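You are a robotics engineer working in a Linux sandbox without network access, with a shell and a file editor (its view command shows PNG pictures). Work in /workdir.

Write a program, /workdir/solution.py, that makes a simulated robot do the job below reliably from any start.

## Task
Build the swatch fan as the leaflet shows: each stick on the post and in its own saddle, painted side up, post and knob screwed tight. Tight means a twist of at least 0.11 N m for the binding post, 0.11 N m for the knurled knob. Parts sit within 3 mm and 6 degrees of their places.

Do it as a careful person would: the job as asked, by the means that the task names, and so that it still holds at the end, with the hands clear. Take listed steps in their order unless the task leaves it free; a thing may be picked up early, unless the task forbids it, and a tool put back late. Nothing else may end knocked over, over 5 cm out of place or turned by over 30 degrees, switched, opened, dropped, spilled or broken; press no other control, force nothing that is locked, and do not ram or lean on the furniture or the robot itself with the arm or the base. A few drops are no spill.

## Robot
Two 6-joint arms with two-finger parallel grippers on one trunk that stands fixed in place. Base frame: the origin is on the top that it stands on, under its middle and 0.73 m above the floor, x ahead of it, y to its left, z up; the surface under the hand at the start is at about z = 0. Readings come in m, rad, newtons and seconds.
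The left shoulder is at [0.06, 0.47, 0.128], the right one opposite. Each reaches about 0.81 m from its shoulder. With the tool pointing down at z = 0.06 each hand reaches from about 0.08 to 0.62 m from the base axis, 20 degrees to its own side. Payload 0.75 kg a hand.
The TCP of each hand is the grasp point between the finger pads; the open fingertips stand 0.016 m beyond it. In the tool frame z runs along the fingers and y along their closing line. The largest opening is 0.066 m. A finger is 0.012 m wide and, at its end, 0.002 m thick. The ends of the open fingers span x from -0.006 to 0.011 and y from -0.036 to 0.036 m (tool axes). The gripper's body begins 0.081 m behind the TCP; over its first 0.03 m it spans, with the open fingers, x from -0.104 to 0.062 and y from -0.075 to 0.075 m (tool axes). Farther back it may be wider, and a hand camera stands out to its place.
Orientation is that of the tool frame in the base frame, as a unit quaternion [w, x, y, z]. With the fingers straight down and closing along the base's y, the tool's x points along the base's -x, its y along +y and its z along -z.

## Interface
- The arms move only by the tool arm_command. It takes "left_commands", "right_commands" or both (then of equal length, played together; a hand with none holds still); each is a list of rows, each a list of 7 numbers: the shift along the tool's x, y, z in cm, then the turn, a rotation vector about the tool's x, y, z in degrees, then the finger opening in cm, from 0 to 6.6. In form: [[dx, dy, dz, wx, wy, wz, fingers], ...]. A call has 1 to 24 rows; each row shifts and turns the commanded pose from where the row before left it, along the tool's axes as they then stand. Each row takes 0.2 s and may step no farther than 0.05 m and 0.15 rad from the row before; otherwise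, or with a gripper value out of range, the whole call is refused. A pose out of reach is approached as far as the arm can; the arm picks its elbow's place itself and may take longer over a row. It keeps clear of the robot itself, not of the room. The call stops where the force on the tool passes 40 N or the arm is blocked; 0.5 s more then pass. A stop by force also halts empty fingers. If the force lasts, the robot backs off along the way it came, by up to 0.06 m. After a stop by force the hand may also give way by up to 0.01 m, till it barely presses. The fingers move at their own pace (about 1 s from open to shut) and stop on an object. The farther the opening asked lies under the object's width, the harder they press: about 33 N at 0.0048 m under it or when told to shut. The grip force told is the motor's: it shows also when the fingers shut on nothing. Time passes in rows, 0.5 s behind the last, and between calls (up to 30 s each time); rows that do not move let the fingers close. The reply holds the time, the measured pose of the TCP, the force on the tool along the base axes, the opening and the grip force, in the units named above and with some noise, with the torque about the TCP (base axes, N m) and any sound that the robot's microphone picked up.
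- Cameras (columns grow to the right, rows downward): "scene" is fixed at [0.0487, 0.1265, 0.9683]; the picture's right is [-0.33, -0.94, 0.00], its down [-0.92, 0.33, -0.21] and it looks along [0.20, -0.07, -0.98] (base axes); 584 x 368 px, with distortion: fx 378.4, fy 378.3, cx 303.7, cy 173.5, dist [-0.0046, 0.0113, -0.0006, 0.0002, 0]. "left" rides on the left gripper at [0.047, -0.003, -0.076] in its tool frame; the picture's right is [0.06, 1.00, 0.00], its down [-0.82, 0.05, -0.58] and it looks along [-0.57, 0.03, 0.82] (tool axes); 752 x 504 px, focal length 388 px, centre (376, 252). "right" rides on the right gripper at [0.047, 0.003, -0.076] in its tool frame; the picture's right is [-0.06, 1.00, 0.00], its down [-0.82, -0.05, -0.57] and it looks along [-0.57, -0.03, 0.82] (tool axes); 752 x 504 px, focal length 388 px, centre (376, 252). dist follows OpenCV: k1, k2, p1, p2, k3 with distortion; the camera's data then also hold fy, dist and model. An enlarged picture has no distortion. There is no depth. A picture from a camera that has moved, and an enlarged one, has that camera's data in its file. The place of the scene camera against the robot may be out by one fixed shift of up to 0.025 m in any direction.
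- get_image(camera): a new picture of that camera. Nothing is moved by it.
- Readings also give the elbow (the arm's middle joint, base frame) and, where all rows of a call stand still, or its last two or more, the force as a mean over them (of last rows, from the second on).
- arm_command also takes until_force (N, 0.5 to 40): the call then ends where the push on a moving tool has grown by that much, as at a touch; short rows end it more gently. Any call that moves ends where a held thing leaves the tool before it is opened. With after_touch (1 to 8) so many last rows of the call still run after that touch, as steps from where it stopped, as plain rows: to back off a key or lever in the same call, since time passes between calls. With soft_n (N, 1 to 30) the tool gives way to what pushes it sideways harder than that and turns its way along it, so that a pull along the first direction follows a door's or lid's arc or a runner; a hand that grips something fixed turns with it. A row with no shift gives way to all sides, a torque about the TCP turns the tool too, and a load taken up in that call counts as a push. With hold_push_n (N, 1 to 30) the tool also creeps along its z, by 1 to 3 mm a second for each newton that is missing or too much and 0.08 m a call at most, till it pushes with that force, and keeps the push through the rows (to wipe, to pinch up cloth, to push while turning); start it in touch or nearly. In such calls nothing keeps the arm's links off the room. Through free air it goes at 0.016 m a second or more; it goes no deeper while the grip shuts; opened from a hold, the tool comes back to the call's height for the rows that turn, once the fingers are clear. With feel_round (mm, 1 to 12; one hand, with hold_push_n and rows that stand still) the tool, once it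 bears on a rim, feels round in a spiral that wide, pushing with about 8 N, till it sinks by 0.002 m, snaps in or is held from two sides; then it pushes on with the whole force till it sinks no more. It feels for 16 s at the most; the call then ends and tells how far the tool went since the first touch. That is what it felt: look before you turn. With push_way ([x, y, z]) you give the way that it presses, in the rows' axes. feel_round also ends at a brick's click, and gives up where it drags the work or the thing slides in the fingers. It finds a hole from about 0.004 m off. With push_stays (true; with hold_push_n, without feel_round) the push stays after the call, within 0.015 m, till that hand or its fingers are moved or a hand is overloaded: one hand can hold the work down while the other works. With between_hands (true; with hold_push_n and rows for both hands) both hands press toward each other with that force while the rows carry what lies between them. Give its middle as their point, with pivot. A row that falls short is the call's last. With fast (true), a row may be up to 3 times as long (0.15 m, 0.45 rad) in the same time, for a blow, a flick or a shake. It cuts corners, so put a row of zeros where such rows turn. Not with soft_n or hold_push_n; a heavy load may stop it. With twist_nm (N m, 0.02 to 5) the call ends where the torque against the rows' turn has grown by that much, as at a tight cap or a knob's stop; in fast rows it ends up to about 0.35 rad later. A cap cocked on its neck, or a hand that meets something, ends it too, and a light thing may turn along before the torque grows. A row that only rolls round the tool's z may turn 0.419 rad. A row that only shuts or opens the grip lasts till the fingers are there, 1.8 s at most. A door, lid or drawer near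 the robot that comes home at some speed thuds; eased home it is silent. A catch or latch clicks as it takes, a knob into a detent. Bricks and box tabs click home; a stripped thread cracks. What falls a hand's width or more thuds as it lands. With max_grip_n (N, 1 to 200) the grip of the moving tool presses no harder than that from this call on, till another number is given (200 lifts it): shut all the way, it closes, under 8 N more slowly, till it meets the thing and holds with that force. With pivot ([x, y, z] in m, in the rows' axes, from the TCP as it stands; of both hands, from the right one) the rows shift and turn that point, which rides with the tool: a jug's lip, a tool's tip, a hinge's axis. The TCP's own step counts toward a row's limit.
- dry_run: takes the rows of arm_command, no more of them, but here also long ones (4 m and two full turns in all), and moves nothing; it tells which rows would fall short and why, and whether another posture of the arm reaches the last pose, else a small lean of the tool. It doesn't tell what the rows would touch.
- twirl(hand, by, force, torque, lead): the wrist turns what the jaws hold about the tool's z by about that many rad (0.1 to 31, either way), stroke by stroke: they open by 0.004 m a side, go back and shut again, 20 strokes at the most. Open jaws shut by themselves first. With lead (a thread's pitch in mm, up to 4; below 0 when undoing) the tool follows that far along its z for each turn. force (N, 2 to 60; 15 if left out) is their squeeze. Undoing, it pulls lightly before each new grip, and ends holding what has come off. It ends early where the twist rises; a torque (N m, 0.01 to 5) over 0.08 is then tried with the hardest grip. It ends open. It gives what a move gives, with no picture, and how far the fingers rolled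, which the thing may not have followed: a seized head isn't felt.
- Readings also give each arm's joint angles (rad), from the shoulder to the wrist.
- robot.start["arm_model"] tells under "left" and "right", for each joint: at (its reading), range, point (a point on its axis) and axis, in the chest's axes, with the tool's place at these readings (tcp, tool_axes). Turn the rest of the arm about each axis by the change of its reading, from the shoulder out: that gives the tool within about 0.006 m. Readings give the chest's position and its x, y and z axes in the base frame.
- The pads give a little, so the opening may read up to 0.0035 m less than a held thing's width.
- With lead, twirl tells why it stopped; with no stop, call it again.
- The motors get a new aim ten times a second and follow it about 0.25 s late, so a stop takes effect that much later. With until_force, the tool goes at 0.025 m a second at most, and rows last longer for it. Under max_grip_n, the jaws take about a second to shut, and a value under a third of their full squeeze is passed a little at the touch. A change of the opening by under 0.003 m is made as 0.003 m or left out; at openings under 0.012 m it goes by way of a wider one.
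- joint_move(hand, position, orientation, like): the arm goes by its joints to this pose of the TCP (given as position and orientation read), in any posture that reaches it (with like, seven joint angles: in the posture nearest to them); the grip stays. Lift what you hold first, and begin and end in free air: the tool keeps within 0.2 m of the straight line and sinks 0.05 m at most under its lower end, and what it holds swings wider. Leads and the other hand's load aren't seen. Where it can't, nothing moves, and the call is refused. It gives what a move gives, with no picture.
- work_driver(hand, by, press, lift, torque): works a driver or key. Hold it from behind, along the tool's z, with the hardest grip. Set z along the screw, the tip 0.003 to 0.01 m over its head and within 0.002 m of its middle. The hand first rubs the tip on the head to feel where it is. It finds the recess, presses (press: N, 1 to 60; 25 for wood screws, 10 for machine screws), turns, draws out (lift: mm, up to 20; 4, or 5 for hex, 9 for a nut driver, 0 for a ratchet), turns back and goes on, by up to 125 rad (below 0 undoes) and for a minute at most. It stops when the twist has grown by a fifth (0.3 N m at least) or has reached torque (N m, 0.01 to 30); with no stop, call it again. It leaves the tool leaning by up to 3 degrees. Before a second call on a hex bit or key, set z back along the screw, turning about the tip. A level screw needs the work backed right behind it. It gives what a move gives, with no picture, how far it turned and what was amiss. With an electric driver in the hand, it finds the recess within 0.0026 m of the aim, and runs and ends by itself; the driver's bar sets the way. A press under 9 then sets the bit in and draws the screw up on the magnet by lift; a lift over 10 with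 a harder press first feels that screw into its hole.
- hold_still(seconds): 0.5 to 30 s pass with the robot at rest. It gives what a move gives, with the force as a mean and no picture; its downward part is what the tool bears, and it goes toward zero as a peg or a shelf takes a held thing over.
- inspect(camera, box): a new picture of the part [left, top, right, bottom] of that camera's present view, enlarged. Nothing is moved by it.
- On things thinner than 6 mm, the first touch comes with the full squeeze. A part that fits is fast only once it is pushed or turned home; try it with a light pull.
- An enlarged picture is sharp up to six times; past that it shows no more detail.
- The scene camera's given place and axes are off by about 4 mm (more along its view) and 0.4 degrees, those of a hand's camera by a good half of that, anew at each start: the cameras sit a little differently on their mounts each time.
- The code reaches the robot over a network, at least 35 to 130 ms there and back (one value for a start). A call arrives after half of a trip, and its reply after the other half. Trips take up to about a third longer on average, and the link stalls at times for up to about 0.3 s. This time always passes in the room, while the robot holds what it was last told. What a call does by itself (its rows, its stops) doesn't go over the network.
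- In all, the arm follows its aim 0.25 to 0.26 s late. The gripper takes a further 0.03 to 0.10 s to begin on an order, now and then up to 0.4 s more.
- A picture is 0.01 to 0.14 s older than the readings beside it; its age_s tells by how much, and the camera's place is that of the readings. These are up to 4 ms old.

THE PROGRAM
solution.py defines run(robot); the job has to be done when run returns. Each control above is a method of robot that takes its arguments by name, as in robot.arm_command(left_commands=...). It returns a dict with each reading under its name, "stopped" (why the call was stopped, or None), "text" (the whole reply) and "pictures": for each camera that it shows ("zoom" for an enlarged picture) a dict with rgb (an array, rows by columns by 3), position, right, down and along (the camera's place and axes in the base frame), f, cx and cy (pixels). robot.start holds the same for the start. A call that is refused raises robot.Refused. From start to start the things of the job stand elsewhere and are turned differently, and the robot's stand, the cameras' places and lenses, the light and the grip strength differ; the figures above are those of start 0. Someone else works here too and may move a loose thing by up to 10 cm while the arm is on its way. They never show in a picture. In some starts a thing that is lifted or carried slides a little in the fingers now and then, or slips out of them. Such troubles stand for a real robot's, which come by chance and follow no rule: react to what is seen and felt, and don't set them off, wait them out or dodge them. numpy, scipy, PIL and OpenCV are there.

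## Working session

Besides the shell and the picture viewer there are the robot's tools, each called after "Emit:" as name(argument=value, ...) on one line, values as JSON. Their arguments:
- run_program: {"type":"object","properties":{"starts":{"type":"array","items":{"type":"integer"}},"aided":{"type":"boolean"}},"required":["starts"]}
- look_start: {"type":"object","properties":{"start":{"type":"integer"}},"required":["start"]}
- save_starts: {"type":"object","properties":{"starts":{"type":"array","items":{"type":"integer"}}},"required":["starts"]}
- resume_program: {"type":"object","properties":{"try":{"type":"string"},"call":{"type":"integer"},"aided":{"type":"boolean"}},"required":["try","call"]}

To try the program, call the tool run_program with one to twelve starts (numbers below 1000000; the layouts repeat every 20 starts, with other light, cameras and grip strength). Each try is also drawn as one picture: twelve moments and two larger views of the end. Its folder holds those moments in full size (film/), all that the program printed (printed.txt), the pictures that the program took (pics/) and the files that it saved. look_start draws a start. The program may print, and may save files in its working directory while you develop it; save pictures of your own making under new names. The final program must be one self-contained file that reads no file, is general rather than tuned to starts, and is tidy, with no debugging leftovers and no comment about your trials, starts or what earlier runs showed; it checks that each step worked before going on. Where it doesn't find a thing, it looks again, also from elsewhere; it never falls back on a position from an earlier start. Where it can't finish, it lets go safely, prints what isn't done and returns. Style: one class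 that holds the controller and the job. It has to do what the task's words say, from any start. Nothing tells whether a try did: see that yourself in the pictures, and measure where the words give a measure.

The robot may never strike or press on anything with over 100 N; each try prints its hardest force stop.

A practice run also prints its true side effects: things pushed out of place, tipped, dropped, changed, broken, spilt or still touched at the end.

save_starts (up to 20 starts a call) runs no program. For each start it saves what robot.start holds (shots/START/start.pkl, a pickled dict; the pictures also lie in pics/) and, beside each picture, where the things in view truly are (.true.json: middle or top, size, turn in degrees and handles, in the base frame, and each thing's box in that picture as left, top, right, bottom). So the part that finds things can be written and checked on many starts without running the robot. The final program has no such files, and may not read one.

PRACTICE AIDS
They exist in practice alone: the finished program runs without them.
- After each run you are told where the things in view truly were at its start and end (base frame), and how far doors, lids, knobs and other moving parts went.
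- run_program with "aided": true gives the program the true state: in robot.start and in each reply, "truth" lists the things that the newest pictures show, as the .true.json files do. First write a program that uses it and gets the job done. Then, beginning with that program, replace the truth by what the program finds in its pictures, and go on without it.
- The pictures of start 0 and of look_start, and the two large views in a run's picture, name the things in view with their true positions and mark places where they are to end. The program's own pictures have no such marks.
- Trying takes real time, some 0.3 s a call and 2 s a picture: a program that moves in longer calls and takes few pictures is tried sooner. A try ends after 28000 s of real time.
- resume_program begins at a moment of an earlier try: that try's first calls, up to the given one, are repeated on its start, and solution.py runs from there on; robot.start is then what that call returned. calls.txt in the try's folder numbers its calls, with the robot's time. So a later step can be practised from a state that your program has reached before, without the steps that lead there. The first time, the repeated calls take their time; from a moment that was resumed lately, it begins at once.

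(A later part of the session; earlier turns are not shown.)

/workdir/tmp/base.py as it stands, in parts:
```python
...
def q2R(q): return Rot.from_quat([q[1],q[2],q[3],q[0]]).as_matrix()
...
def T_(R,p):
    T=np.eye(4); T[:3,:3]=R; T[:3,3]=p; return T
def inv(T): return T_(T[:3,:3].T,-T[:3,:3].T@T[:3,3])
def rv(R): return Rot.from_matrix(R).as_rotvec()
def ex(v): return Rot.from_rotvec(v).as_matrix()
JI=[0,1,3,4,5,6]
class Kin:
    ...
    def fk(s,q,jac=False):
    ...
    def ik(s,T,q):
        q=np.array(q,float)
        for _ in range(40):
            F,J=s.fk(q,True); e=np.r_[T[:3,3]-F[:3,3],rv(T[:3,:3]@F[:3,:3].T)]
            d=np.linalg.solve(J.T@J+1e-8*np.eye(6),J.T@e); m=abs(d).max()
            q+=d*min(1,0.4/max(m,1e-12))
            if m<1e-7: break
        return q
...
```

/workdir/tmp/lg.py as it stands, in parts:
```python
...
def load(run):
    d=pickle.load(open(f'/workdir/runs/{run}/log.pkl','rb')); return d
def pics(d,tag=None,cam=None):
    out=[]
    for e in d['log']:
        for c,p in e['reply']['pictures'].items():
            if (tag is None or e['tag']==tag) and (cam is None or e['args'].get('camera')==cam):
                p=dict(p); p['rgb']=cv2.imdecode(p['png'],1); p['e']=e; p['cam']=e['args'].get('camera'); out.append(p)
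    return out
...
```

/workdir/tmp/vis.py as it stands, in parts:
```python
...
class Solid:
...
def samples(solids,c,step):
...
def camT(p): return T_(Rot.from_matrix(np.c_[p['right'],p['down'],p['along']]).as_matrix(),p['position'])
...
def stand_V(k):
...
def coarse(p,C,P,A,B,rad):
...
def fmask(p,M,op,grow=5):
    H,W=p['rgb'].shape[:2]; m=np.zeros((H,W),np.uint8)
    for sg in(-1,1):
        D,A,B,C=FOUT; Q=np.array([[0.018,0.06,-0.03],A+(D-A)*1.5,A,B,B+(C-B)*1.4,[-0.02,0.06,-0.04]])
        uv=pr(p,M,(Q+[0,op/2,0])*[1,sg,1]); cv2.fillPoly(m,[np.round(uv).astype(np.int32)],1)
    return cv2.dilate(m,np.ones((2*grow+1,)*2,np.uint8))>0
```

```bash
cd /workdir/tmp; cat > f8.py <<'E'
from lg import *; from vis import *
F=pickle.load(open('fing.pkl','rb')); K,old=pickle.load(open('stand2.pkl','rb'))
sol=[Solid(v) for v in stand_V(K)]; V=np.vstack([s.V for s in sol]); views=[]
for s,stud in((0,[0.245,0.065,0]),(1,[0.245,-0.035,0]),(8,[0.245,0.015,0])):
    d=load(f'009_start{s}')
    for p in pics(d,'far'):
        p['s']=s; C=camT(p); C[:3,3]-=stud; p['C0']=C; p['stud']=stud; m=fmask(p,F['cams'][s,p['cam']],0.066); p['model']=d['model']
        ia,ib,t=samples(sol,C[:3,3],0.004); P=V[ia]*(1-t)+V[ib]*t
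        p['C'],p['q'],p['n'],p['sd']=fit(p,coarse(p,C,P,V[ia],V[ib],40),sol,mask=m,step=0.002,sigs=(4,2.5,1.5,1,0.7,0.7)); del p['rgb'],p['G']; views.append(p)
pickle.dump(views,open('far.pkl','wb'))
E
python3 f8.py; cat > f9.py <<'E'
from lg import *; from vis import *
F=pickle.load(open('fing.pkl','rb')); views=pickle.load(open('far.pkl','rb')); K,old=pickle.load(open('stand2.pkl','rb'))
def est(k,r,h):
    q=np.array(r[h+'_joint angles'])[JI]; F,J=k.fk(q,True); e=np.r_[r[h+'_position']-F[:3,3],rv(q2R(r[h+'_orientation'])@F[:3,:3].T)]
    W=np.diag(1/np.array([1e-4]*3+[6e-4]*3)**2); return q+np.linalg.solve(J.T@W@J+np.eye(6)/6e-4**2,J.T@W@e)
def frames(k,q):
    T=np.eye(4); ax=[];pt=[]
    for i in range(6):
        ax.append(T[:3,:3]@k.ax[i]); pt.append(T[:3,:3]@k.pt[i]+T[:3,3]); R=ex(k.ax[i]*(q[i]-k.q0[i])); T=T@T_(R,k.pt[i]-R@k.pt[i])
    return np.array(ax),np.array(pt),T@k.T0
def grav(k,q):
    ax,pt,T=frames(k,q); g=np.array([0,0,-9.81]); tau=np.zeros(6)
    masses=[(1,0.8,(pt[1]+pt[2]*2)/3),(2,0.75,(pt[2]+pt[4])/2),(5,0.85,T[:3,3]+T[:3,:3]@[-0.01,0,-0.11])]
    for last,m,c in masses:
        for j in range(last+1): tau[j]+=ax[j]@np.cross(c-pt[j],m*g)
    return tau
if __name__=='__main__':
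  for s in(0,1,8):
    for h in('left','right'):
        vs=[p for p in views if p['s']==s and p['cam']==h and p['q']>0.5]; k=Kin(vs[0]['model'][h]); stud=np.array(vs[0]['stud'])
        vs+= [p for p in old if p['s']==s and p['cam']==h and p['e']['tag']=='stand' and p['q']>0.55]
        A=[];Y=[];W=[]
        for p in vs:
            q=est(k,p['e']['last'],h); Tq,J=k.fk(q,True); Tt=p['C']@inv(F['cams'][s,h]); Tr=p['C0']@inv(F['M'][h])
            e=np.r_[Tt[:3,3]-Tr[:3,3],rv(Tt[:3,:3]@Tr[:3,:3].T)]; tau=grav(k,q); R=Tr[:3,:3]
            sk=lambda v:np.array([[0,-v[2],v[1]],[v[2],0,-v[0]],[-v[1],v[0],0]])
            tool=np.block([[R,0*R],[0*R,R]]); base=np.block([[np.eye(3),-sk(Tr[:3,3])],[0*R,np.eye(3)]])
            A.append(np.c_[J,(J*tau)[:,1:5],tool,base]); Y.append(e); W.append(1/np.r_[[4e-4]*3,[0.002]*3]/max(1,np.linalg.norm(p['C'][:3,3])/0.18)**1.5)
        A,Y,W=map(np.array,(A,Y,W)); print(s,h,len(vs),'raw mean',Y.mean(0)*[1e3,1e3,1e3,57,57,57],'std',Y.std(0)*[1e3,1e3,1e3,57,57,57])
        for name,sd in(('off',[.03]*6+[0]*4+[0]*12),('off+grav',[.03]*6+[.02]*4+[0]*12),('off+tool',[.03]*6+[0]*4+[.004]*3+[.03]*3+[0]*6),('base',[0]*16+[.01]*3+[.03]*3),('all',[.03]*6+[.02]*4+[.002]*3+[.01]*3+[.003]*3+[.01]*3)):
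            sd=np.array(sd); B=(A*W[...,None]).reshape(-1,22)*sd; x=sd*np.linalg.solve(B.T@B+np.eye(22),B.T@(Y*W).ravel()); r=Y-A@x
            print('   ',name,r.std(0)*[1e3,1e3,1e3,57,57,57],'chi',(r*W).std().round(2),(x*1e3).round(0)[sd>0].astype(int))
E
python3 f9.py
```

```text
0 left 52 raw mean [ 2.57  5.5   0.73  1.38  1.19 -0.89] std [0.52 0.71 0.72 0.36 0.42 0.17]
    off [1.09 1.08 0.56 0.21 0.31 0.08] chi 1.2 [-13   7 -13   5  36 -29]
    off+grav [1.12 1.04 0.59 0.21 0.29 0.08] chi 1.19 [-13   9   5   5  36 -29   0  -5  -2   5]
    off+tool [0.74 0.96 0.67 0.18 0.17 0.07] chi 0.99 [-12  12 -12   4  34 -14   0   1  -2   5  -1  14]
    base [1.67 0.8  1.74 0.36 0.42 0.17] chi 1.85 [  0   8   0  23  18 -13]
    all [0.43 0.52 0.56 0.16 0.17 0.08] chi 0.76 [ -9   5  11   5  31 -14   0  -4  -5  -9   0   0  -2   5   0   2   3  -1   1  -1  -1  -9]
0 right 51 raw mean [-6.44  5.11  2.98  3.77  3.01 -0.02] std [1.8  1.95 3.   0.93 0.78 0.85]
    off [1.3  2.12 3.3  0.7  0.46 0.42] chi 3.86 [-13 -18  24  74 -40 -18]
    off+grav [1.5  2.42 2.38 0.78 0.5  0.42] chi 3.42 [ -13  -59 -106   74  -43  -18    5   38    7    9]
    off+tool [1.28 2.08 3.34 0.73 0.44 0.41] chi 3.71 [-14 -18  13  74 -29 -18   1  -1   3  -3   0  -1]
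    base [2.71 3.08 6.62 0.93 0.78 0.85] chi 5.42 [-13  11   5  54  52   1]
    all [1.1  1.87 2.48 0.77 0.45 0.41] chi 3.1 [ -12  -20 -142   69  -38  -21    3   40   -9    2    0    0    1   -2    0   -1   -3   -5    5    2    5   -5]
1 left 51 raw mean [2.66 6.44 0.12 0.98 1.94 2.55] std [0.84 0.92 0.81 0.34 0.44 0.32]
    off [0.98 1.13 0.6  0.28 0.31 0.11] chi 1.34 [-18   4  -6  21  31  25]
    off+grav [1.03 1.07 0.62 0.29 0.3  0.1 ] chi 1.33 [-18   4  12  22  31  25   0  -5  -4   7]
    off+tool [0.81 1.01 0.61 0.27 0.19 0.12] chi 1.18 [-18   8  -2  21  26  11   0   0  -3   4  -2 -14]
    base [2.53 2.5  1.98 0.34 0.44 0.32] chi 2.57 [ 1  8  0 17 29 40]
    all [0.46 0.62 0.58 0.27 0.17 0.11] chi 0.98 [-16   0  19  24  29  34   1  -4  13   7   0   0   0   5  -2  -4   3  -2   4  -4  -5 -10]
1 right 52 raw mean [ 0.91 -2.7   1.31 -0.1   1.   -0.95] std [0.52 0.48 0.61 0.22 0.16 0.15]
    off [0.74 0.73 0.58 0.14 0.16 0.08] chi 0.78 [-10  -1  -2  14  12   4]
    off+grav [0.68 0.64 0.55 0.14 0.19 0.08] chi 0.76 [-10  -3  16  14  12   4   0  -5  10  10]
    off+tool [0.65 0.62 0.57 0.14 0.16 0.08] chi 0.76 [-11   0   0  14   9   2   0   0  -1   0   0   1]
    base [1.15 0.93 0.79 0.22 0.16 0.15] chi 1.11 [ -1  -3   1  -2  16 -16]
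    all [0.38 0.49 0.5  0.14 0.16 0.08] chi 0.66 [-7  3 16 11  9 10  0 -5  5  4  0  0 -1  0  0  1  1  0  2  4  2  3]
8 left 26 raw mean [ 6.28  4.34  0.6   2.89 -1.54 -3.13] std [1.14 1.14 1.1  0.38 0.67 0.31]
    off [0.86 0.6  1.02 0.21 0.15 0.1 ] chi 0.86 [  7  16 -22 -50  37 -38]
    off+grav [0.78 0.67 0.93 0.19 0.15 0.1 ] chi 0.81 [  6  22 -16 -51  37 -38  -1  -2  10   2]
    off+tool [0.44 0.43 1.08 0.2  0.13 0.1 ] chi 0.76 [  9  17 -22 -51  35 -18   0   1   0   2   0  18]
    base [3.18 3.6  4.12 0.38 0.67 0.31] chi 3.49 [  6   9  -3  41 -27 -45]
    all [0.34 0.35 0.94 0.17 0.11 0.1 ] chi 0.66 [ 10  17  -7 -51  37 -26  -1  -4   6   7   0   0   0   0  -3   3   1   1  -2   5   3  -6]
8 right 14 raw mean [ 2.84  7.32 -1.11 -4.3  -5.62 -0.59] std [6.5  9.99 2.42 1.16 1.06 7.13]
    off [5.67 8.62 3.1  0.98 0.98 6.75] chi 13.49 [  56   51  -70 -125   45  112]
    off+grav [5.62 7.94 2.16 1.22 1.11 6.65] chi 13.31 [  56   71   55 -128   45  112   -3  -36  125   68]
    off+tool [5.06 5.29 3.35 0.88 0.97 6.74] chi 12.9 [  36   53  -81 -118   49   50    6    9    2   13    6   41]
    base [7.32 7.81 9.44 1.16 1.06 7.13] chi 14.6 [ 19  -1  -4 -60 -89 -39]
    all [5.12 5.1  2.74 0.76 1.02 6.6 ] chi 12.58 [  30  101  -47 -133   63   36   -4  -15  119   67    6    1    3   14    2    3   -7    6    7   21    5  -48]
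```

```bash
cd /workdir/tmp; cat > f10.py <<'E'
from f9 import *
import glob
AA=[[] for _ in range(6)];YY=[[] for _ in range(6)]
for run in('009_start0','009_start1','009_start8','006_start0','006_start1'):
    d=load(run)
    for h in('left','right'):
        k=Kin(d['model'][h]); prev=None; rows=[]
        for e in d['log']:
            if (e['name']=='joint_move' and e['args']['hand']==h) or (e['name']=='arm_command' and h+'_commands' in e['args']):
                if e['tag']=='push': break
                q=est(k,e['reply'],h); qc=k.ik(e['cmd'][h],q)
                if prev is not None and q[2]>0.6 and abs(qc-q).max()<0.08:
                    ax,pt,T=frames(k,q); g=np.array([0,0,-9.81])
                    tq=lambda c:np.array([ax[j]@np.cross(c-pt[j],g) for j in range(6)])
                    rows.append((q-qc,qc-prev,grav(k,q),tq(pt[2]),tq(pt[4]),np.array([ax[j]@np.cross(T[:3,2],g) for j in range(6)]),np.array([ax[j]@np.cross(T[:3,0],g) for j in range(6)])))
                prev=q
        R=np.array(rows); s=f'{run} {h:5} {len(R)}'
        for j in range(6):
            ok=abs(R[:,1,j])>0.03; A=np.c_[np.sign(R[ok,1,j]),R[ok,2,j]]; x=np.linalg.solve(A.T@A+1e-3*np.eye(2),A.T@R[ok,0,j]); s+=' | b%.1f c%.1f r%.1f'%(-x[0]*1e3,x[1]*1e3,np.std(R[ok,0,j]-A@x)*1e3)
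            AA[j].append(np.c_[np.sign(R[ok,1,j]),R[ok,3:,j]]); YY[j].append(R[ok,0,j])
        print(s)
for j in range(6):
    A=np.vstack(AA[j]);Y=np.concatenate(YY[j]); x=np.linalg.solve(A.T@A+1e-2*np.eye(5),A.T@Y); print(j,x*1e3,np.std(Y-A@x)*1e3,np.mean(Y-A@x)*1e3)
E
python3 f10.py
```

```text
009_start0 left  29 | b4.5 c0.0 r1.6 | b10.5 c2.6 r3.0 | b8.2 c2.5 r3.8 | b3.2 c3.6 r2.0 | b2.5 c-12.9 r3.4 | b7.5 c26.1 r3.1
009_start0 right 29 | b3.7 c0.0 r1.9 | b12.1 c2.5 r2.6 | b9.4 c2.7 r2.8 | b2.8 c18.4 r1.9 | b3.7 c5.1 r3.0 | b7.2 c85.0 r2.2
009_start1 left  29 | b4.3 c0.0 r1.5 | b11.3 c2.6 r2.1 | b9.6 c2.5 r2.4 | b3.0 c16.9 r2.4 | b2.8 c4.1 r2.7 | b8.3 c6.6 r2.9
009_start1 right 29 | b5.5 c0.0 r1.6 | b10.3 c2.5 r2.3 | b9.0 c2.5 r3.3 | b2.7 c17.3 r2.1 | b1.4 c8.0 r2.8 | b6.9 c-18.8 r2.3
009_start8 left  29 | b3.8 c0.0 r1.5 | b10.5 c2.6 r2.2 | b10.0 c2.8 r2.3 | b3.2 c10.8 r2.5 | b2.6 c5.0 r2.2 | b6.9 c5.2 r2.9
009_start8 right 29 | b4.3 c0.0 r1.7 | b11.6 c2.6 r1.9 | b9.1 c2.6 r2.2 | b3.5 c8.1 r2.4 | b2.6 c10.2 r2.8 | b6.7 c-5.1 r3.0
006_start0 left  56 | b3.9 c0.0 r2.4 | b13.1 c2.5 r2.9 | b10.5 c3.4 r5.7 | b-0.0 c0.0 rnan | b5.1 c-31.3 r4.1 | b7.8 c-21.2 r3.1
006_start0 right 8 | b4.0 c0.0 r0.0 | b7.7 c2.0 r0.0 | b8.3 c2.7 r0.0 | b-0.0 c0.0 rnan | b3.3 c-8.0 r0.0 | b10.5 c-3.0 r0.0
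006_start1 left  32 | b4.1 c0.0 r3.5 | b13.4 c2.7 r7.7 | b10.5 c3.4 r13.6 | b-0.0 c0.0 rnan | b2.6 c-50.4 r9.3 | b8.5 c28.0 r2.5
006_start1 right 55 | b4.7 c0.0 r2.4 | b13.1 c2.2 r6.0 | b12.8 c3.8 r9.4 | b-0.0 c0.0 rnan | b4.9 c5.4 r5.9 | b6.2 c2.6 r2.0
0 [-4.34  0.    0.    0.    0.  ] 1.9314386225550821 0.07085010997866567
1 [-11.83   3.27   2.95   0.64   0.06] 3.8747825477847737 0.008430396474855809
2 [-10.09   0.     3.38  -0.32  -0.17] 6.737677757110762 -0.006504782724111377
3 [-2.8  -0.04 -0.5   1.49 -0.03] 2.355934581320985 -0.0744978628928142
4 [-3.05 -0.01  0.    0.76  0.1 ] 4.857576813619296 0.012496518811504263
5 [-7.23 -1.81  0.02  0.13  0.05] 2.844139860447971 0.11266382797649489
numpy/_core/_methods.py:222: RuntimeWarning: Degrees of freedom <= 0 for slice
  ret = _var(a, axis=axis, dtype=dtype, out=out, ddof=ddof,
numpy/_core/_methods.py:180: RuntimeWarning: invalid value encountered in divide
  arrmean = um.true_divide(arrmean, div, out=arrmean,
numpy/_core/_methods.py:214: RuntimeWarning: invalid value encountered in scalar divide
  ret = ret.dtype.type(ret / rcount)
```

```bash
cd /workdir; ls; ls tmp; cat tmp/base.py; cat tmp/lg.py
```

```text
pics
runs
shots
solution.py
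start0
tmp
base.py
f1.py
f10.py
f2.py
f3.py
f4.py
f5.py
f6.py
f7.py
f8.py
f9.py
far.pkl
fing.pkl
lg.py
m.png
m2.png
m3.png
mont.py
sheet.py
sheet0.png
sheet18.png
sheet9.png
stand.pkl
stand2.pkl
vis.py
import numpy as np, cv2, pickle
from scipy.spatial.transform import Rotation as Rot
def q2R(q): return Rot.from_quat([q[1],q[2],q[3],q[0]]).as_matrix()
def R2q(R):
    q=Rot.from_matrix(R).as_quat(); return [float(q[3]),float(q[0]),float(q[1]),float(q[2])]
DOWN=np.diag([-1.,1,-1])
def rz(a): return Rot.from_euler('z',a,degrees=True).as_matrix()
def ry(a): return Rot.from_euler('y',a,degrees=True).as_matrix()
def rx(a): return Rot.from_euler('x',a,degrees=True).as_matrix()
def proj(p,X):
    d=np.asarray(X)-p['position']
    z=d@p['along']; return np.array([p['cx']+p['f']*(d@p['right'])/z,p['cy']+p['f']*(d@p['down'])/z])
def T_(R,p):
    T=np.eye(4); T[:3,:3]=R; T[:3,3]=p; return T
def inv(T): return T_(T[:3,:3].T,-T[:3,:3].T@T[:3,3])
def rv(R): return Rot.from_matrix(R).as_rotvec()
def ex(v): return Rot.from_rotvec(v).as_matrix()
JI=[0,1,3,4,5,6]
class Kin:
    def __init__(s,m,chest=(0,0,0.128)):
        s.q0=np.array(m['at'])[JI]; s.pt=np.array(m['point'])[JI]+chest
        a=np.array(m['axis'])[JI]; s.ax=a/np.linalg.norm(a,axis=1)[:,None]
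        s.T0=T_(Rot.from_matrix(np.array(m['tool_axes']).T).as_matrix(),np.array(m['tcp'])+chest)
    def fk(s,q,jac=False):
        T=np.eye(4); ax=[];pt=[]
        for i in range(6):
            ax.append(T[:3,:3]@s.ax[i]); pt.append(T[:3,:3]@s.pt[i]+T[:3,3])
            R=ex(s.ax[i]*(q[i]-s.q0[i])); T=T@T_(R,s.pt[i]-R@s.pt[i])
        T=T@s.T0
        if not jac: return T
        ax=np.array(ax);pt=np.array(pt)
        return T,np.vstack([np.cross(ax,T[:3,3]-pt).T,ax.T])
    def ik(s,T,q):
        q=np.array(q,float)
        for _ in range(40):
            F,J=s.fk(q,True); e=np.r_[T[:3,3]-F[:3,3],rv(T[:3,:3]@F[:3,:3].T)]
            d=np.linalg.solve(J.T@J+1e-8*np.eye(6),J.T@e); m=abs(d).max()
            q+=d*min(1,0.4/max(m,1e-12))
            if m<1e-7: break
        return q
class Rec:
    def __init__(s,robot):
        s.r=robot; s.log=[]; s.last=robot.start; s.cmd={}; s.op={'left':6.6,'right':6.6}; s.tag=''
        s.kin={h:Kin(robot.start['arm_model'][h]) for h in('left','right')} if 'arm_model' in robot.start else None
        s.model=robot.start.get('arm_model')
    def call(s,name,**k):
        r=getattr(s.r,name)(**k)
        if 'left_position' in r: s.last=r
        e={a:b for a,b in r.items() if a!='pictures'}
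        e['pictures']={c:dict(p,rgb=None,png=cv2.imencode('.png',p['rgb'])[1]) for c,p in r['pictures'].items()}
        s.log.append(dict(name=name,args=k,reply=e,tag=s.tag,cmd={h:c.copy() for h,c in s.cmd.items()},last={a:b for a,b in s.last.items() if a not in('pictures','text','truth')}))
        return r
    def save(s): pickle.dump(dict(model=s.model,log=s.log),open('log.pkl','wb'))
    def pose(s,h): return T_(q2R(s.last[h+'_orientation']),s.last[h+'_position'])
    def q(s,h): return np.array(s.last[h+'_joint angles'])[JI]
    def jm(s,h,p,R):
        s.cmd[h]=T_(R,p); return s.call('joint_move',hand=h,position=[float(x) for x in p],orientation=R2q(R))
    def path(s,h,Ts,op=None,**k):
        if op is not None: s.op[h]=op
        rows=[];C=s.cmd[h]
        for T in Ts:
            D=inv(C)@T; rows.append([float(x) for x in np.r_[D[:3,3]*100,np.degrees(rv(D[:3,:3])),s.op[h]]]); C=T
        s.cmd[h]=C
        for i in range(0,len(rows),24): r=s.call('arm_command',**{h+'_commands':rows[i:i+24]},**k)
        return r
    def go(s,h,p,R,op=None,step=0.03,**k):
        C=s.cmd[h]; w=rv(R@C[:3,:3].T); d=np.array(p)-C[:3,3]
        n=int(max(1,np.ceil(np.linalg.norm(d)/step),np.ceil(np.linalg.norm(w)/0.14)))
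        return s.path(h,[T_(ex(w*t)@C[:3,:3],C[:3,3]+d*t) for t in np.arange(1,n+1)/n],op,**k)
    def grip(s,h,op,n=1,**k): return s.path(h,[s.cmd[h]]*n,op,**k)
    def pic(s,c): return s.call('get_image',camera=c)['pictures'][c]
    def zoom(s,c,p,X,hf):
        h,w=p['rgb'].shape[:2]; u,v=proj(p,X); hv=hf*h/w
        u=np.clip(u,hf,w-hf); v=np.clip(v,hv,h-hv)
        return s.call('inspect',camera=c,box=[int(u-hf),int(v-hv),int(u+hf),int(v+hv)])['pictures']['zoom']
import pickle, cv2, numpy as np, sys
sys.path.insert(0,'/workdir/tmp')
from base import *
np.set_printoptions(precision=2,suppress=True,linewidth=200)
def load(run):
    d=pickle.load(open(f'/workdir/runs/{run}/log.pkl','rb')); return d
def pics(d,tag=None,cam=None):
    out=[]
    for e in d['log']:
        for c,p in e['reply']['pictures'].items():
            if (tag is None or e['tag']==tag) and (cam is None or e['args'].get('camera')==cam):
                p=dict(p); p['rgb']=cv2.imdecode(p['png'],1); p['e']=e; p['cam']=e['args'].get('camera'); out.append(p)
    return out
def mont(ims,cols,out='/workdir/tmp/m.png',sc=1):
    ims=[cv2.resize(i,None,fx=sc,fy=sc,interpolation=cv2.INTER_AREA if sc<1 else cv2.INTER_CUBIC) for i in ims]
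    h=max(i.shape[0] for i in ims); w=max(i.shape[1] for i in ims); rows=(len(ims)+cols-1)//cols
    M=np.zeros((rows*h,cols*w,3),np.uint8)
    for k,i in enumerate(ims):
        if i.ndim==2: i=np.dstack([i]*3)
        M[k//cols*h:k//cols*h+i.shape[0],k%cols*w:k%cols*w+i.shape[1]]=i
    cv2.imwrite(out,M[...,::-1])
def plot(series,w=420,h=260,title=''):
    im=np.full((h,w,3),255,np.uint8); X=np.concatenate([s[0] for s in series]);Y=np.concatenate([s[1] for s in series])
    x0,x1,y0,y1=X.min(),X.max()+1e-9,Y.min(),Y.max()+1e-9
    f=lambda x,y:(int(35+(x-x0)/(x1-x0)*(w-45)),int(h-20-(y-y0)/(y1-y0)*(h-40)))
    for y in np.linspace(y0,y1,5): cv2.line(im,f(x0,y),f(x1,y),(220,220,220)); cv2.putText(im,'%.3g'%y,(0,f(x0,y)[1]),0,.35,(0,0,0))
    for x in np.linspace(x0,x1,5): cv2.putText(im,'%.3g'%x,(f(x,y0)[0]-12,h-5),0,.35,(0,0,0))
    for s,col in zip(series,[(220,0,0),(0,0,220),(0,150,0),(200,0,200),(0,0,0),(0,180,180)]*5):
        P=[f(x,y) for x,y in zip(*s)]
        for a,b in zip(P,P[1:]): cv2.line(im,a,b,col)
        for a in P: cv2.circle(im,a,1,col,-1)
    cv2.putText(im,title,(40,12),0,.45,(0,0,0)); return im
```

```bash
cd /workdir; cat tmp/vis.py; cat tmp/f2.py; cat tmp/f9.py
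```

```text
import numpy as np, cv2
from scipy.spatial import ConvexHull
from base import *
class Solid:
    def __init__(s,V,draw=True):
        s.V=np.array(V,float); H=ConvexHull(s.V); eq=H.equations
        s.planes=eq[np.unique(np.round(eq,5)+0.0,axis=0,return_index=True)[1]]
        E=[]
        for f,(tri,nb) in enumerate(zip(H.simplices,H.neighbors)):
            for k,g in enumerate(nb):
                if g>f and eq[f,:3]@eq[g,:3]<0.9999: E.append([*np.delete(tri,k),f,g])
        E=np.array(E); s.E=E[:,:2]; s.N=eq[E[:,2:]]; s.draw=draw
        s.sharp=(s.N[:,0,:3]*s.N[:,1,:3]).sum(1)<0.9
def prism(poly,z0,z1): return [[x,y,z] for z in (z0,z1) for x,y in poly]
def ring(r,z,n=24): 
    a=np.arange(n)*2*np.pi/n; return np.c_[r*np.cos(a),r*np.sin(a),np.full(n,z)]
def hidden(P,c,solids):
    hid=np.zeros(len(P),bool); L=np.linalg.norm(P-c,axis=1)
    for s in solids:
        a=P@s.planes[:,:3].T+s.planes[:,3]+2e-5; b=s.planes[:,:3]@c+s.planes[:,3]+2e-5
        with np.errstate(all='ignore'): t=a/(a-b)
        t0=np.where(a>0,np.where(b>0,2,t),0).max(1); t1=np.where((b>0)&(a<=0),t,1).min(1)
        hid|=(t1-t0)*L>1e-4
    return hid
def samples(solids,c,step):
    idx=[]
    for k,s in enumerate(solids):
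        if not s.draw: continue
        fr=(s.N[...,:3]@c+s.N[...,3])>0
        for e in np.nonzero((fr[:,0]!=fr[:,1])|(s.sharp&fr.any(1)))[0]:
            a,b=s.E[e]; L=np.linalg.norm(s.V[a]-s.V[b]); n=max(1,int(round(L/step)))
            idx+=[(k,a,b,(i+.5)/n) for i in range(n)]
    off=np.cumsum([0]+[len(s.V) for s in solids]); I=np.array(idx)
    ia=(off[I[:,0].astype(int)]+I[:,1]).astype(int); ib=(off[I[:,0].astype(int)]+I[:,2]).astype(int); t=I[:,3:4]
    V=np.vstack([s.V for s in solids]); P=V[ia]*(1-t)+V[ib]*t
    ok=~hidden(P,c,solids)
    return ia[ok],ib[ok],t[ok]
def camT(p): return T_(Rot.from_matrix(np.c_[p['right'],p['down'],p['along']]).as_matrix(),p['position'])
def pr(p,C,P):
    X=(P-C[:3,3])@C[:3,:3]; return X[:,:2]/X[:,2:]*p['f']+[p['cx']-.5,p['cy']-.5]
def lift(rgb): 
    return cv2.GaussianBlur(np.log(rgb.astype(np.float32).mean(2)+25),(0,0),0.7)
def peaks(G,uv,tn,R):
    n=np.c_[-tn[:,1],tn[:,0]]; s=np.arange(-R-1.5,R+2,0.5); prof=0
    for o in(-1.5,0,1.5):
        Q=(uv+tn*o)[:,None]+s[None,:,None]*n[:,None]
        prof=prof+cv2.remap(G,Q[...,0].astype('f'),Q[...,1].astype('f'),cv2.INTER_LINEAR,borderMode=cv2.BORDER_REPLICATE)/3
    prof=np.exp(prof); g=abs(prof[:,2:]-prof[:,:-2]); rel=g/prof[:,1:-1]; s=s[1:-1]
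    m=g[:,1:-1]; pk=(m>g[:,:-2])&(m>=g[:,2:])
    off=0.5*(g[:,:-2]-g[:,2:])/np.minimum(g[:,:-2]-2*m+g[:,2:],-1e-9)
    st=np.where(pk,np.clip((rel[:,1:-1]-0.015)/0.08,0,1),0)
    return n,s[1:-1]+0.5*np.where(pk,off,0),st
def fingermask(p,op):
    g=p['rgb'].max(2); return None
def draw(p,C,P,sc=1,col=(255,0,0),im=None):
    if im is None: im=cv2.resize((255*(p['rgb']/255.)**0.6).astype(np.uint8),None,fx=sc,fy=sc,interpolation=cv2.INTER_CUBIC)
    for u,v in (pr(p,C,P)+.5)*sc-.5:
        if 0<=u<im.shape[1]-1 and 0<=v<im.shape[0]-1: im[int(v+.5),int(u+.5)]=col
    return im
def move(C,d):
    return C@T_(ex(d[3:]),d[:3])
PAR=dict(h0=10,R=88,back=28,bw=80,a0=77,da=14,r1=75,r2=83,w=9,z0=22,dz=3,g=6.3,h1=3,g2=8,h2=7.5,wc=9,sr=3,sh=19,st=2)
def stand_V(k):
    m={a:b/1000 for a,b in k.items()}
    a=np.radians(np.linspace(-90,90,37))
    out=[np.array(prism([(m['R']*np.cos(t),m['R']*np.sin(t)) for t in a]+[(-m['back'],m['bw']),(-m['back'],-m['bw'])],0,m['h0']))]
    for i in range(12):
        R=rz(k['a0']-k['da']*i); z=m['z0']+m['dz']*i
        out.append(np.array(prism([(r,t) for r in(m['r1'],m['r2']) for t in(-m['w'],m['w'])],m['h0']-1e-3*0,z))@R.T)
        for sg in(-1,1):
            out.append(np.array([[r,sg*t,z+h] for r in(m['r1'],m['r2']) for t,h in((m['g'],0),(m['g'],m['h1']),(m['g2'],m['h2']),(m['wc'],m['h2']),(m['wc'],0))])@R.T)
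    out.append(np.vstack([ring(m['sr'],m['h0']),ring(m['sr'],m['sh']-0.0015),ring(m['st'],m['sh'])]))
    return out
def coarse(p,C,P,A,B,rad):
    G=lift(p['rgb']); s=max(1,int(rad/40)); G=cv2.GaussianBlur(G,(0,0),1.2*s)
    gx=cv2.Sobel(G,5,1,0)/8*s; gy=cv2.Sobel(G,5,0,1)/8*s
    uv=pr(p,C,P); tn=pr(p,C,B)-pr(p,C,A); tn/=np.linalg.norm(tn,axis=1)[:,None]+1e-9
    H,W=G.shape; best=[]
    sh=np.arange(-rad,rad+1,2*s)
    D=np.stack(np.meshgrid(sh,sh),-1).reshape(-1,2); sc=np.zeros(len(D))
    for (u,v),(tx,ty) in zip(np.round(uv).astype(int),tn):
        x=u+D[:,0];y=v+D[:,1]; ok=(x>=0)&(x<W)&(y>=0)&(y<H); x=x[ok];y=y[ok]
        sc[ok]+=np.minimum(np.maximum(abs(-gx[y,x]*ty+gy[y,x]*tx)-abs(gx[y,x]*tx+gy[y,x]*ty),0),0.06)
    d=D[sc.argmax()]/p['f']
    return move(C,np.r_[0,0,0,d[1],-d[0],0])
def measure(p,C,solids,R,step,mask=None):
    V=np.vstack([s.V for s in solids]); ia,ib,t=samples(solids,C[:3,3],step)
    P=V[ia]*(1-t)+V[ib]*t; uv=pr(p,C,P); tn=pr(p,C,V[ib])-pr(p,C,V[ia]); L=np.linalg.norm(tn,axis=1); tn/=L[:,None]+1e-9
    H,W=p['rgb'].shape[:2]; ok=(uv[:,0]>2)&(uv[:,0]<W-3)&(uv[:,1]>2)&(uv[:,1]<H-3)&(L>2.5)
    if mask is not None: ok[ok]=~mask[uv[ok,1].astype(int),uv[ok,0].astype(int)]
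    if 'G' not in p: p['G']=lift(p['rgb'])
    n,s,st=peaks(p['G'],uv[ok],tn[ok],R)
    return ia[ok],ib[ok],t[ok],P[ok],uv[ok],n,s,st
def jac(p,C,P,uv,n):
    return np.stack([((pr(p,move(C,np.eye(6)[k]*1e-5),P)-uv)*n).sum(1)/1e-5 for k in range(6)],1)
def assign(s,st,pred,sig):
    w=st*np.exp(-0.5*((s-pred[:,None])/sig)**2); W=w.sum(1)
    return (w*s).sum(1)/(W+1e-9),W/(W+0.3)
def fit(p,C,solids,sigs=(6,4,2.5,1.5,1,0.7),step=0.002,mask=None,prior=(0.01,0.08)):
    C0=C.copy(); Pi=np.diag(1/np.repeat(prior,3)**2)
    for sig in sigs:
        ia,ib,t,P,uv,n,s,st=measure(p,C,solids,int(sig*2.5+2),step,mask); J=jac(p,C,P,uv,n); d=np.zeros(6)
        D=inv(C0)@C; x=np.r_[D[:3,3],rv(D[:3,:3])]
        for it in range(6):
            y,w=assign(s,st,J@d,sig); ww=w/sig**2*0.2
            A=J.T@(J*ww[:,None])+Pi; d=np.linalg.solve(A,J.T@(ww*y)-Pi@x)
        C=move(C,d)
    return C,w.mean(),len(w),np.sqrt(np.diag(np.linalg.inv(A)))
FOUT=np.array([[0.0144,0.0121,-0.0105],[0.0085,0.0003,0.0157],[-0.0024,-0.0002,0.0154],[-0.0156,0.0039,-0.025]])
def fmask(p,M,op,grow=5):
    H,W=p['rgb'].shape[:2]; m=np.zeros((H,W),np.uint8)
    for sg in(-1,1):
        D,A,B,C=FOUT; Q=np.array([[0.018,0.06,-0.03],A+(D-A)*1.5,A,B,B+(C-B)*1.4,[-0.02,0.06,-0.04]])
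        uv=pr(p,M,(Q+[0,op/2,0])*[1,sg,1]); cv2.fillPoly(m,[np.round(uv).astype(np.int32)],1)
    return cv2.dilate(m,np.ones((2*grow+1,)*2,np.uint8))>0
from lg import *; from vis import *
from scipy.optimize import least_squares
# nominal mounts
def mount(d,h):
    p=d['pictures'][h]; m=d['arm_model'][h]; k=Kin(m); return inv(k.T0)@camT(p)
S=[pickle.load(open(f'/workdir/shots/{s}/start.pkl','rb')) for s in range(20)]
np.set_printoptions(precision=4)
M={}
for h in('left','right'):
    A=np.array([np.r_[mount(d,h)[:3,3]*1e3,np.degrees(rv(mount(d,h)[:3,:3]))] for d in S]); print(h,A.mean(0),A.std(0))
    M[h]=T_(ex(np.radians(A.mean(0)[3:])),A.mean(0)[:3]/1e3); print(M[h])
views=[]
for s,d in enumerate(S):
    for h in M: views.append((dict(d['pictures'][h]),(s,h),d[h+'_opening']))
for s in (0,1):
    d=load(f'006_start{s}')
    for p in pics(d,'fing'): views.append((p,(s,p['cam']),p['e']['last'][p['cam']+'_opening']))
keys=sorted({v[1] for v in views})
# initial vertices by triangulation
def tri(obs):
    p=views[0][0]
    def f(x): return np.concatenate([pr(p,M['left'],np.array([[x[0],-(x[1]+op/2),x[2]]]))[0]-uv for op,uv in obs])
    r=least_squares(f,[0,0,0.]); return r.x
A=tri([(.0661,(241,169)),(.0122,(350,174))]);B=tri([(.0661,(247,203)),(.0122,(351,208))]); print(A*1e3,B*1e3)
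def line(obs,z,x0):
    p=views[0][0]
    def f(x):
        o=[]
        for op,a,uv in obs:
            q=pr(p,M['left'],np.array([[a[0],-(a[1]+op/2),a[2]],[x[0],-(x[1]+op/2),z]])); t=q[1]-q[0]; t/=np.linalg.norm(t); e=np.array(uv)-q[0]; o.append(t[0]*e[1]-t[1]*e[0])
        return o
    return np.r_[least_squares(f,x0).x,z]
C=line([(.0661,B,(127,503)),(.0122,B,(299,503))],-0.025,[-0.01,0.003]);D=line([(.0661,A,(0,230)),(.0122,A,(165,264))],-0.012,[0.01,0.015]); print(C*1e3,D*1e3)
V=np.array([D,A+[0,.001,0],A,B,B,C]); V0=V.copy(); off={k:np.zeros(6) for k in keys}
tt=[np.linspace(.05,.95,25),np.linspace(.2,.8,8),np.linspace(.03,.95,25)]
def pts(V,op):
    P=[];Tn=[]
    for sg in(-1,1):
        W=(V+[0,op/2,0])*[1,sg,1]
        for k in range(3):
            P.append(W[2*k]+tt[k][:,None]*(W[2*k+1]-W[2*k])); Tn.append(np.repeat([W[2*k+1]-W[2*k]],len(tt[k]),0))
    return np.vstack(P),np.vstack(Tn)
def cam(k,o): return T_(ex(o[3:])@M[k[1]][:3,:3],M[k[1]][:3,3]+o[:3])
for sig in(12,8,5,3,2,1.5,1,0.7,0.7):
    n=18+6*len(keys); H=np.zeros((n,n)); g=np.zeros(n); res=[]
    for p,k,op in views:
        if 'G' not in p: p['G']=lift(p['rgb'])
        P,Tn=pts(V,op); Cc=cam(k,off[k]); uv=pr(p,Cc,P); tn=pr(p,Cc,P+Tn*.01)-uv; tn/=np.linalg.norm(tn,axis=1)[:,None]
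        nn,s,st=peaks(p['G'],uv,tn,int(2.5*sig+2))
        Q=uv[:,None]+s[...,None]*nn[:,None]; 
        val=lambda o: cv2.remap(p['G'],(Q+o*nn[:,None])[...,0].astype('f'),(Q+o*nn[:,None])[...,1].astype('f'),1,borderMode=1)
        st=st*(abs(val(2.5)-val(-2.5))>0.6)
        y,w=assign(s,st,np.zeros(len(uv)),sig); w*=(uv[:,0]>3)&(uv[:,0]<748)&(uv[:,1]<500)
        J=np.zeros((len(uv),n))
        for j in range(18): J[:,j]=((pr(p,Cc,pts(V+np.eye(18)[j].reshape(6,3)*1e-6,op)[0])-uv)*nn).sum(1)/1e-6
        b=18+6*keys.index(k)
        for j in range(6): J[:,b+j]=((pr(p,cam(k,off[k]+np.eye(6)[j]*1e-6),P)-uv)*nn).sum(1)/1e-6
        ww=w/sig**2; H+=J.T@(J*ww[:,None]); g+=J.T@(ww*y); res.append([np.sqrt((w*y*y).sum()/w.sum()),w.mean()])
    pi=np.r_[np.full(18,1/0.003**2),np.tile([1/0.0015**2]*3+[1/0.003**2]*3,len(keys))]; x=np.r_[(V-V0).ravel(),np.concatenate([off[k] for k in keys])]
    d=np.linalg.solve(H+np.diag(pi),g-pi*x); V=V+d[:18].reshape(6,3)
    for i,k in enumerate(keys): off[k]=off[k]+d[18+6*i:24+6*i]
    print(sig,np.mean(res,0))
np.set_printoptions(precision=2)
print(V*1e3); O=np.array([off[k] for k in keys])*[1e3,1e3,1e3,57.3,57.3,57.3]; print(O[:8]); print(O[0::2].mean(0),O[1::2].mean(0),O.std(0),abs(O).max(0)); print(np.array(res)[-20:].T)
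pickle.dump(dict(M=M,V=V,cams={k:cam(k,off[k]) for k in keys}),open('fing.pkl','wb'))
from lg import *; from vis import *
F=pickle.load(open('fing.pkl','rb')); views=pickle.load(open('far.pkl','rb')); K,old=pickle.load(open('stand2.pkl','rb'))
def est(k,r,h):
    q=np.array(r[h+'_joint angles'])[JI]; F,J=k.fk(q,True); e=np.r_[r[h+'_position']-F[:3,3],rv(q2R(r[h+'_orientation'])@F[:3,:3].T)]
    W=np.diag(1/np.array([1e-4]*3+[6e-4]*3)**2); return q+np.linalg.solve(J.T@W@J+np.eye(6)/6e-4**2,J.T@W@e)
def frames(k,q):
    T=np.eye(4); ax=[];pt=[]
    for i in range(6):
        ax.append(T[:3,:3]@k.ax[i]); pt.append(T[:3,:3]@k.pt[i]+T[:3,3]); R=ex(k.ax[i]*(q[i]-k.q0[i])); T=T@T_(R,k.pt[i]-R@k.pt[i])
    return np.array(ax),np.array(pt),T@k.T0
def grav(k,q):
    ax,pt,T=frames(k,q); g=np.array([0,0,-9.81]); tau=np.zeros(6)
    masses=[(1,0.8,(pt[1]+pt[2]*2)/3),(2,0.75,(pt[2]+pt[4])/2),(5,0.85,T[:3,3]+T[:3,:3]@[-0.01,0,-0.11])]
    for last,m,c in masses:
        for j in range(last+1): tau[j]+=ax[j]@np.cross(c-pt[j],m*g)
    return tau
if __name__=='__main__':
  for s in(0,1,8):
    for h in('left','right'):
        vs=[p for p in views if p['s']==s and p['cam']==h and p['q']>0.5]; k=Kin(vs[0]['model'][h]); stud=np.array(vs[0]['stud'])
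        vs+= [p for p in old if p['s']==s and p['cam']==h and p['e']['tag']=='stand' and p['q']>0.55]
        A=[];Y=[];W=[]
        for p in vs:
            q=est(k,p['e']['last'],h); Tq,J=k.fk(q,True); Tt=p['C']@inv(F['cams'][s,h]); Tr=p['C0']@inv(F['M'][h])
            e=np.r_[Tt[:3,3]-Tr[:3,3],rv(Tt[:3,:3]@Tr[:3,:3].T)]; tau=grav(k,q); R=Tr[:3,:3]
            sk=lambda v:np.array([[0,-v[2],v[1]],[v[2],0,-v[0]],[-v[1],v[0],0]])
            tool=np.block([[R,0*R],[0*R,R]]); base=np.block([[np.eye(3),-sk(Tr[:3,3])],[0*R,np.eye(3)]])
            A.append(np.c_[J,(J*tau)[:,1:5],tool,base]); Y.append(e); W.append(1/np.r_[[4e-4]*3,[0.002]*3]/max(1,np.linalg.norm(p['C'][:3,3])/0.18)**1.5)
        A,Y,W=map(np.array,(A,Y,W)); print(s,h,len(vs),'raw mean',Y.mean(0)*[1e3,1e3,1e3,57,57,57],'std',Y.std(0)*[1e3,1e3,1e3,57,57,57])
        for name,sd in(('off',[.03]*6+[0]*4+[0]*12),('off+grav',[.03]*6+[.02]*4+[0]*12),('off+tool',[.03]*6+[0]*4+[.004]*3+[.03]*3+[0]*6),('base',[0]*16+[.01]*3+[.03]*3),('all',[.03]*6+[.02]*4+[.002]*3+[.01]*3+[.003]*3+[.01]*3)):
            sd=np.array(sd); B=(A*W[...,None]).reshape(-1,22)*sd; x=sd*np.linalg.solve(B.T@B+np.eye(22),B.T@(Y*W).ravel()); r=Y-A@x
            print('   ',name,r.std(0)*[1e3,1e3,1e3,57,57,57],'chi',(r*W).std().round(2),(x*1e3).round(0)[sd>0].astype(int))
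```

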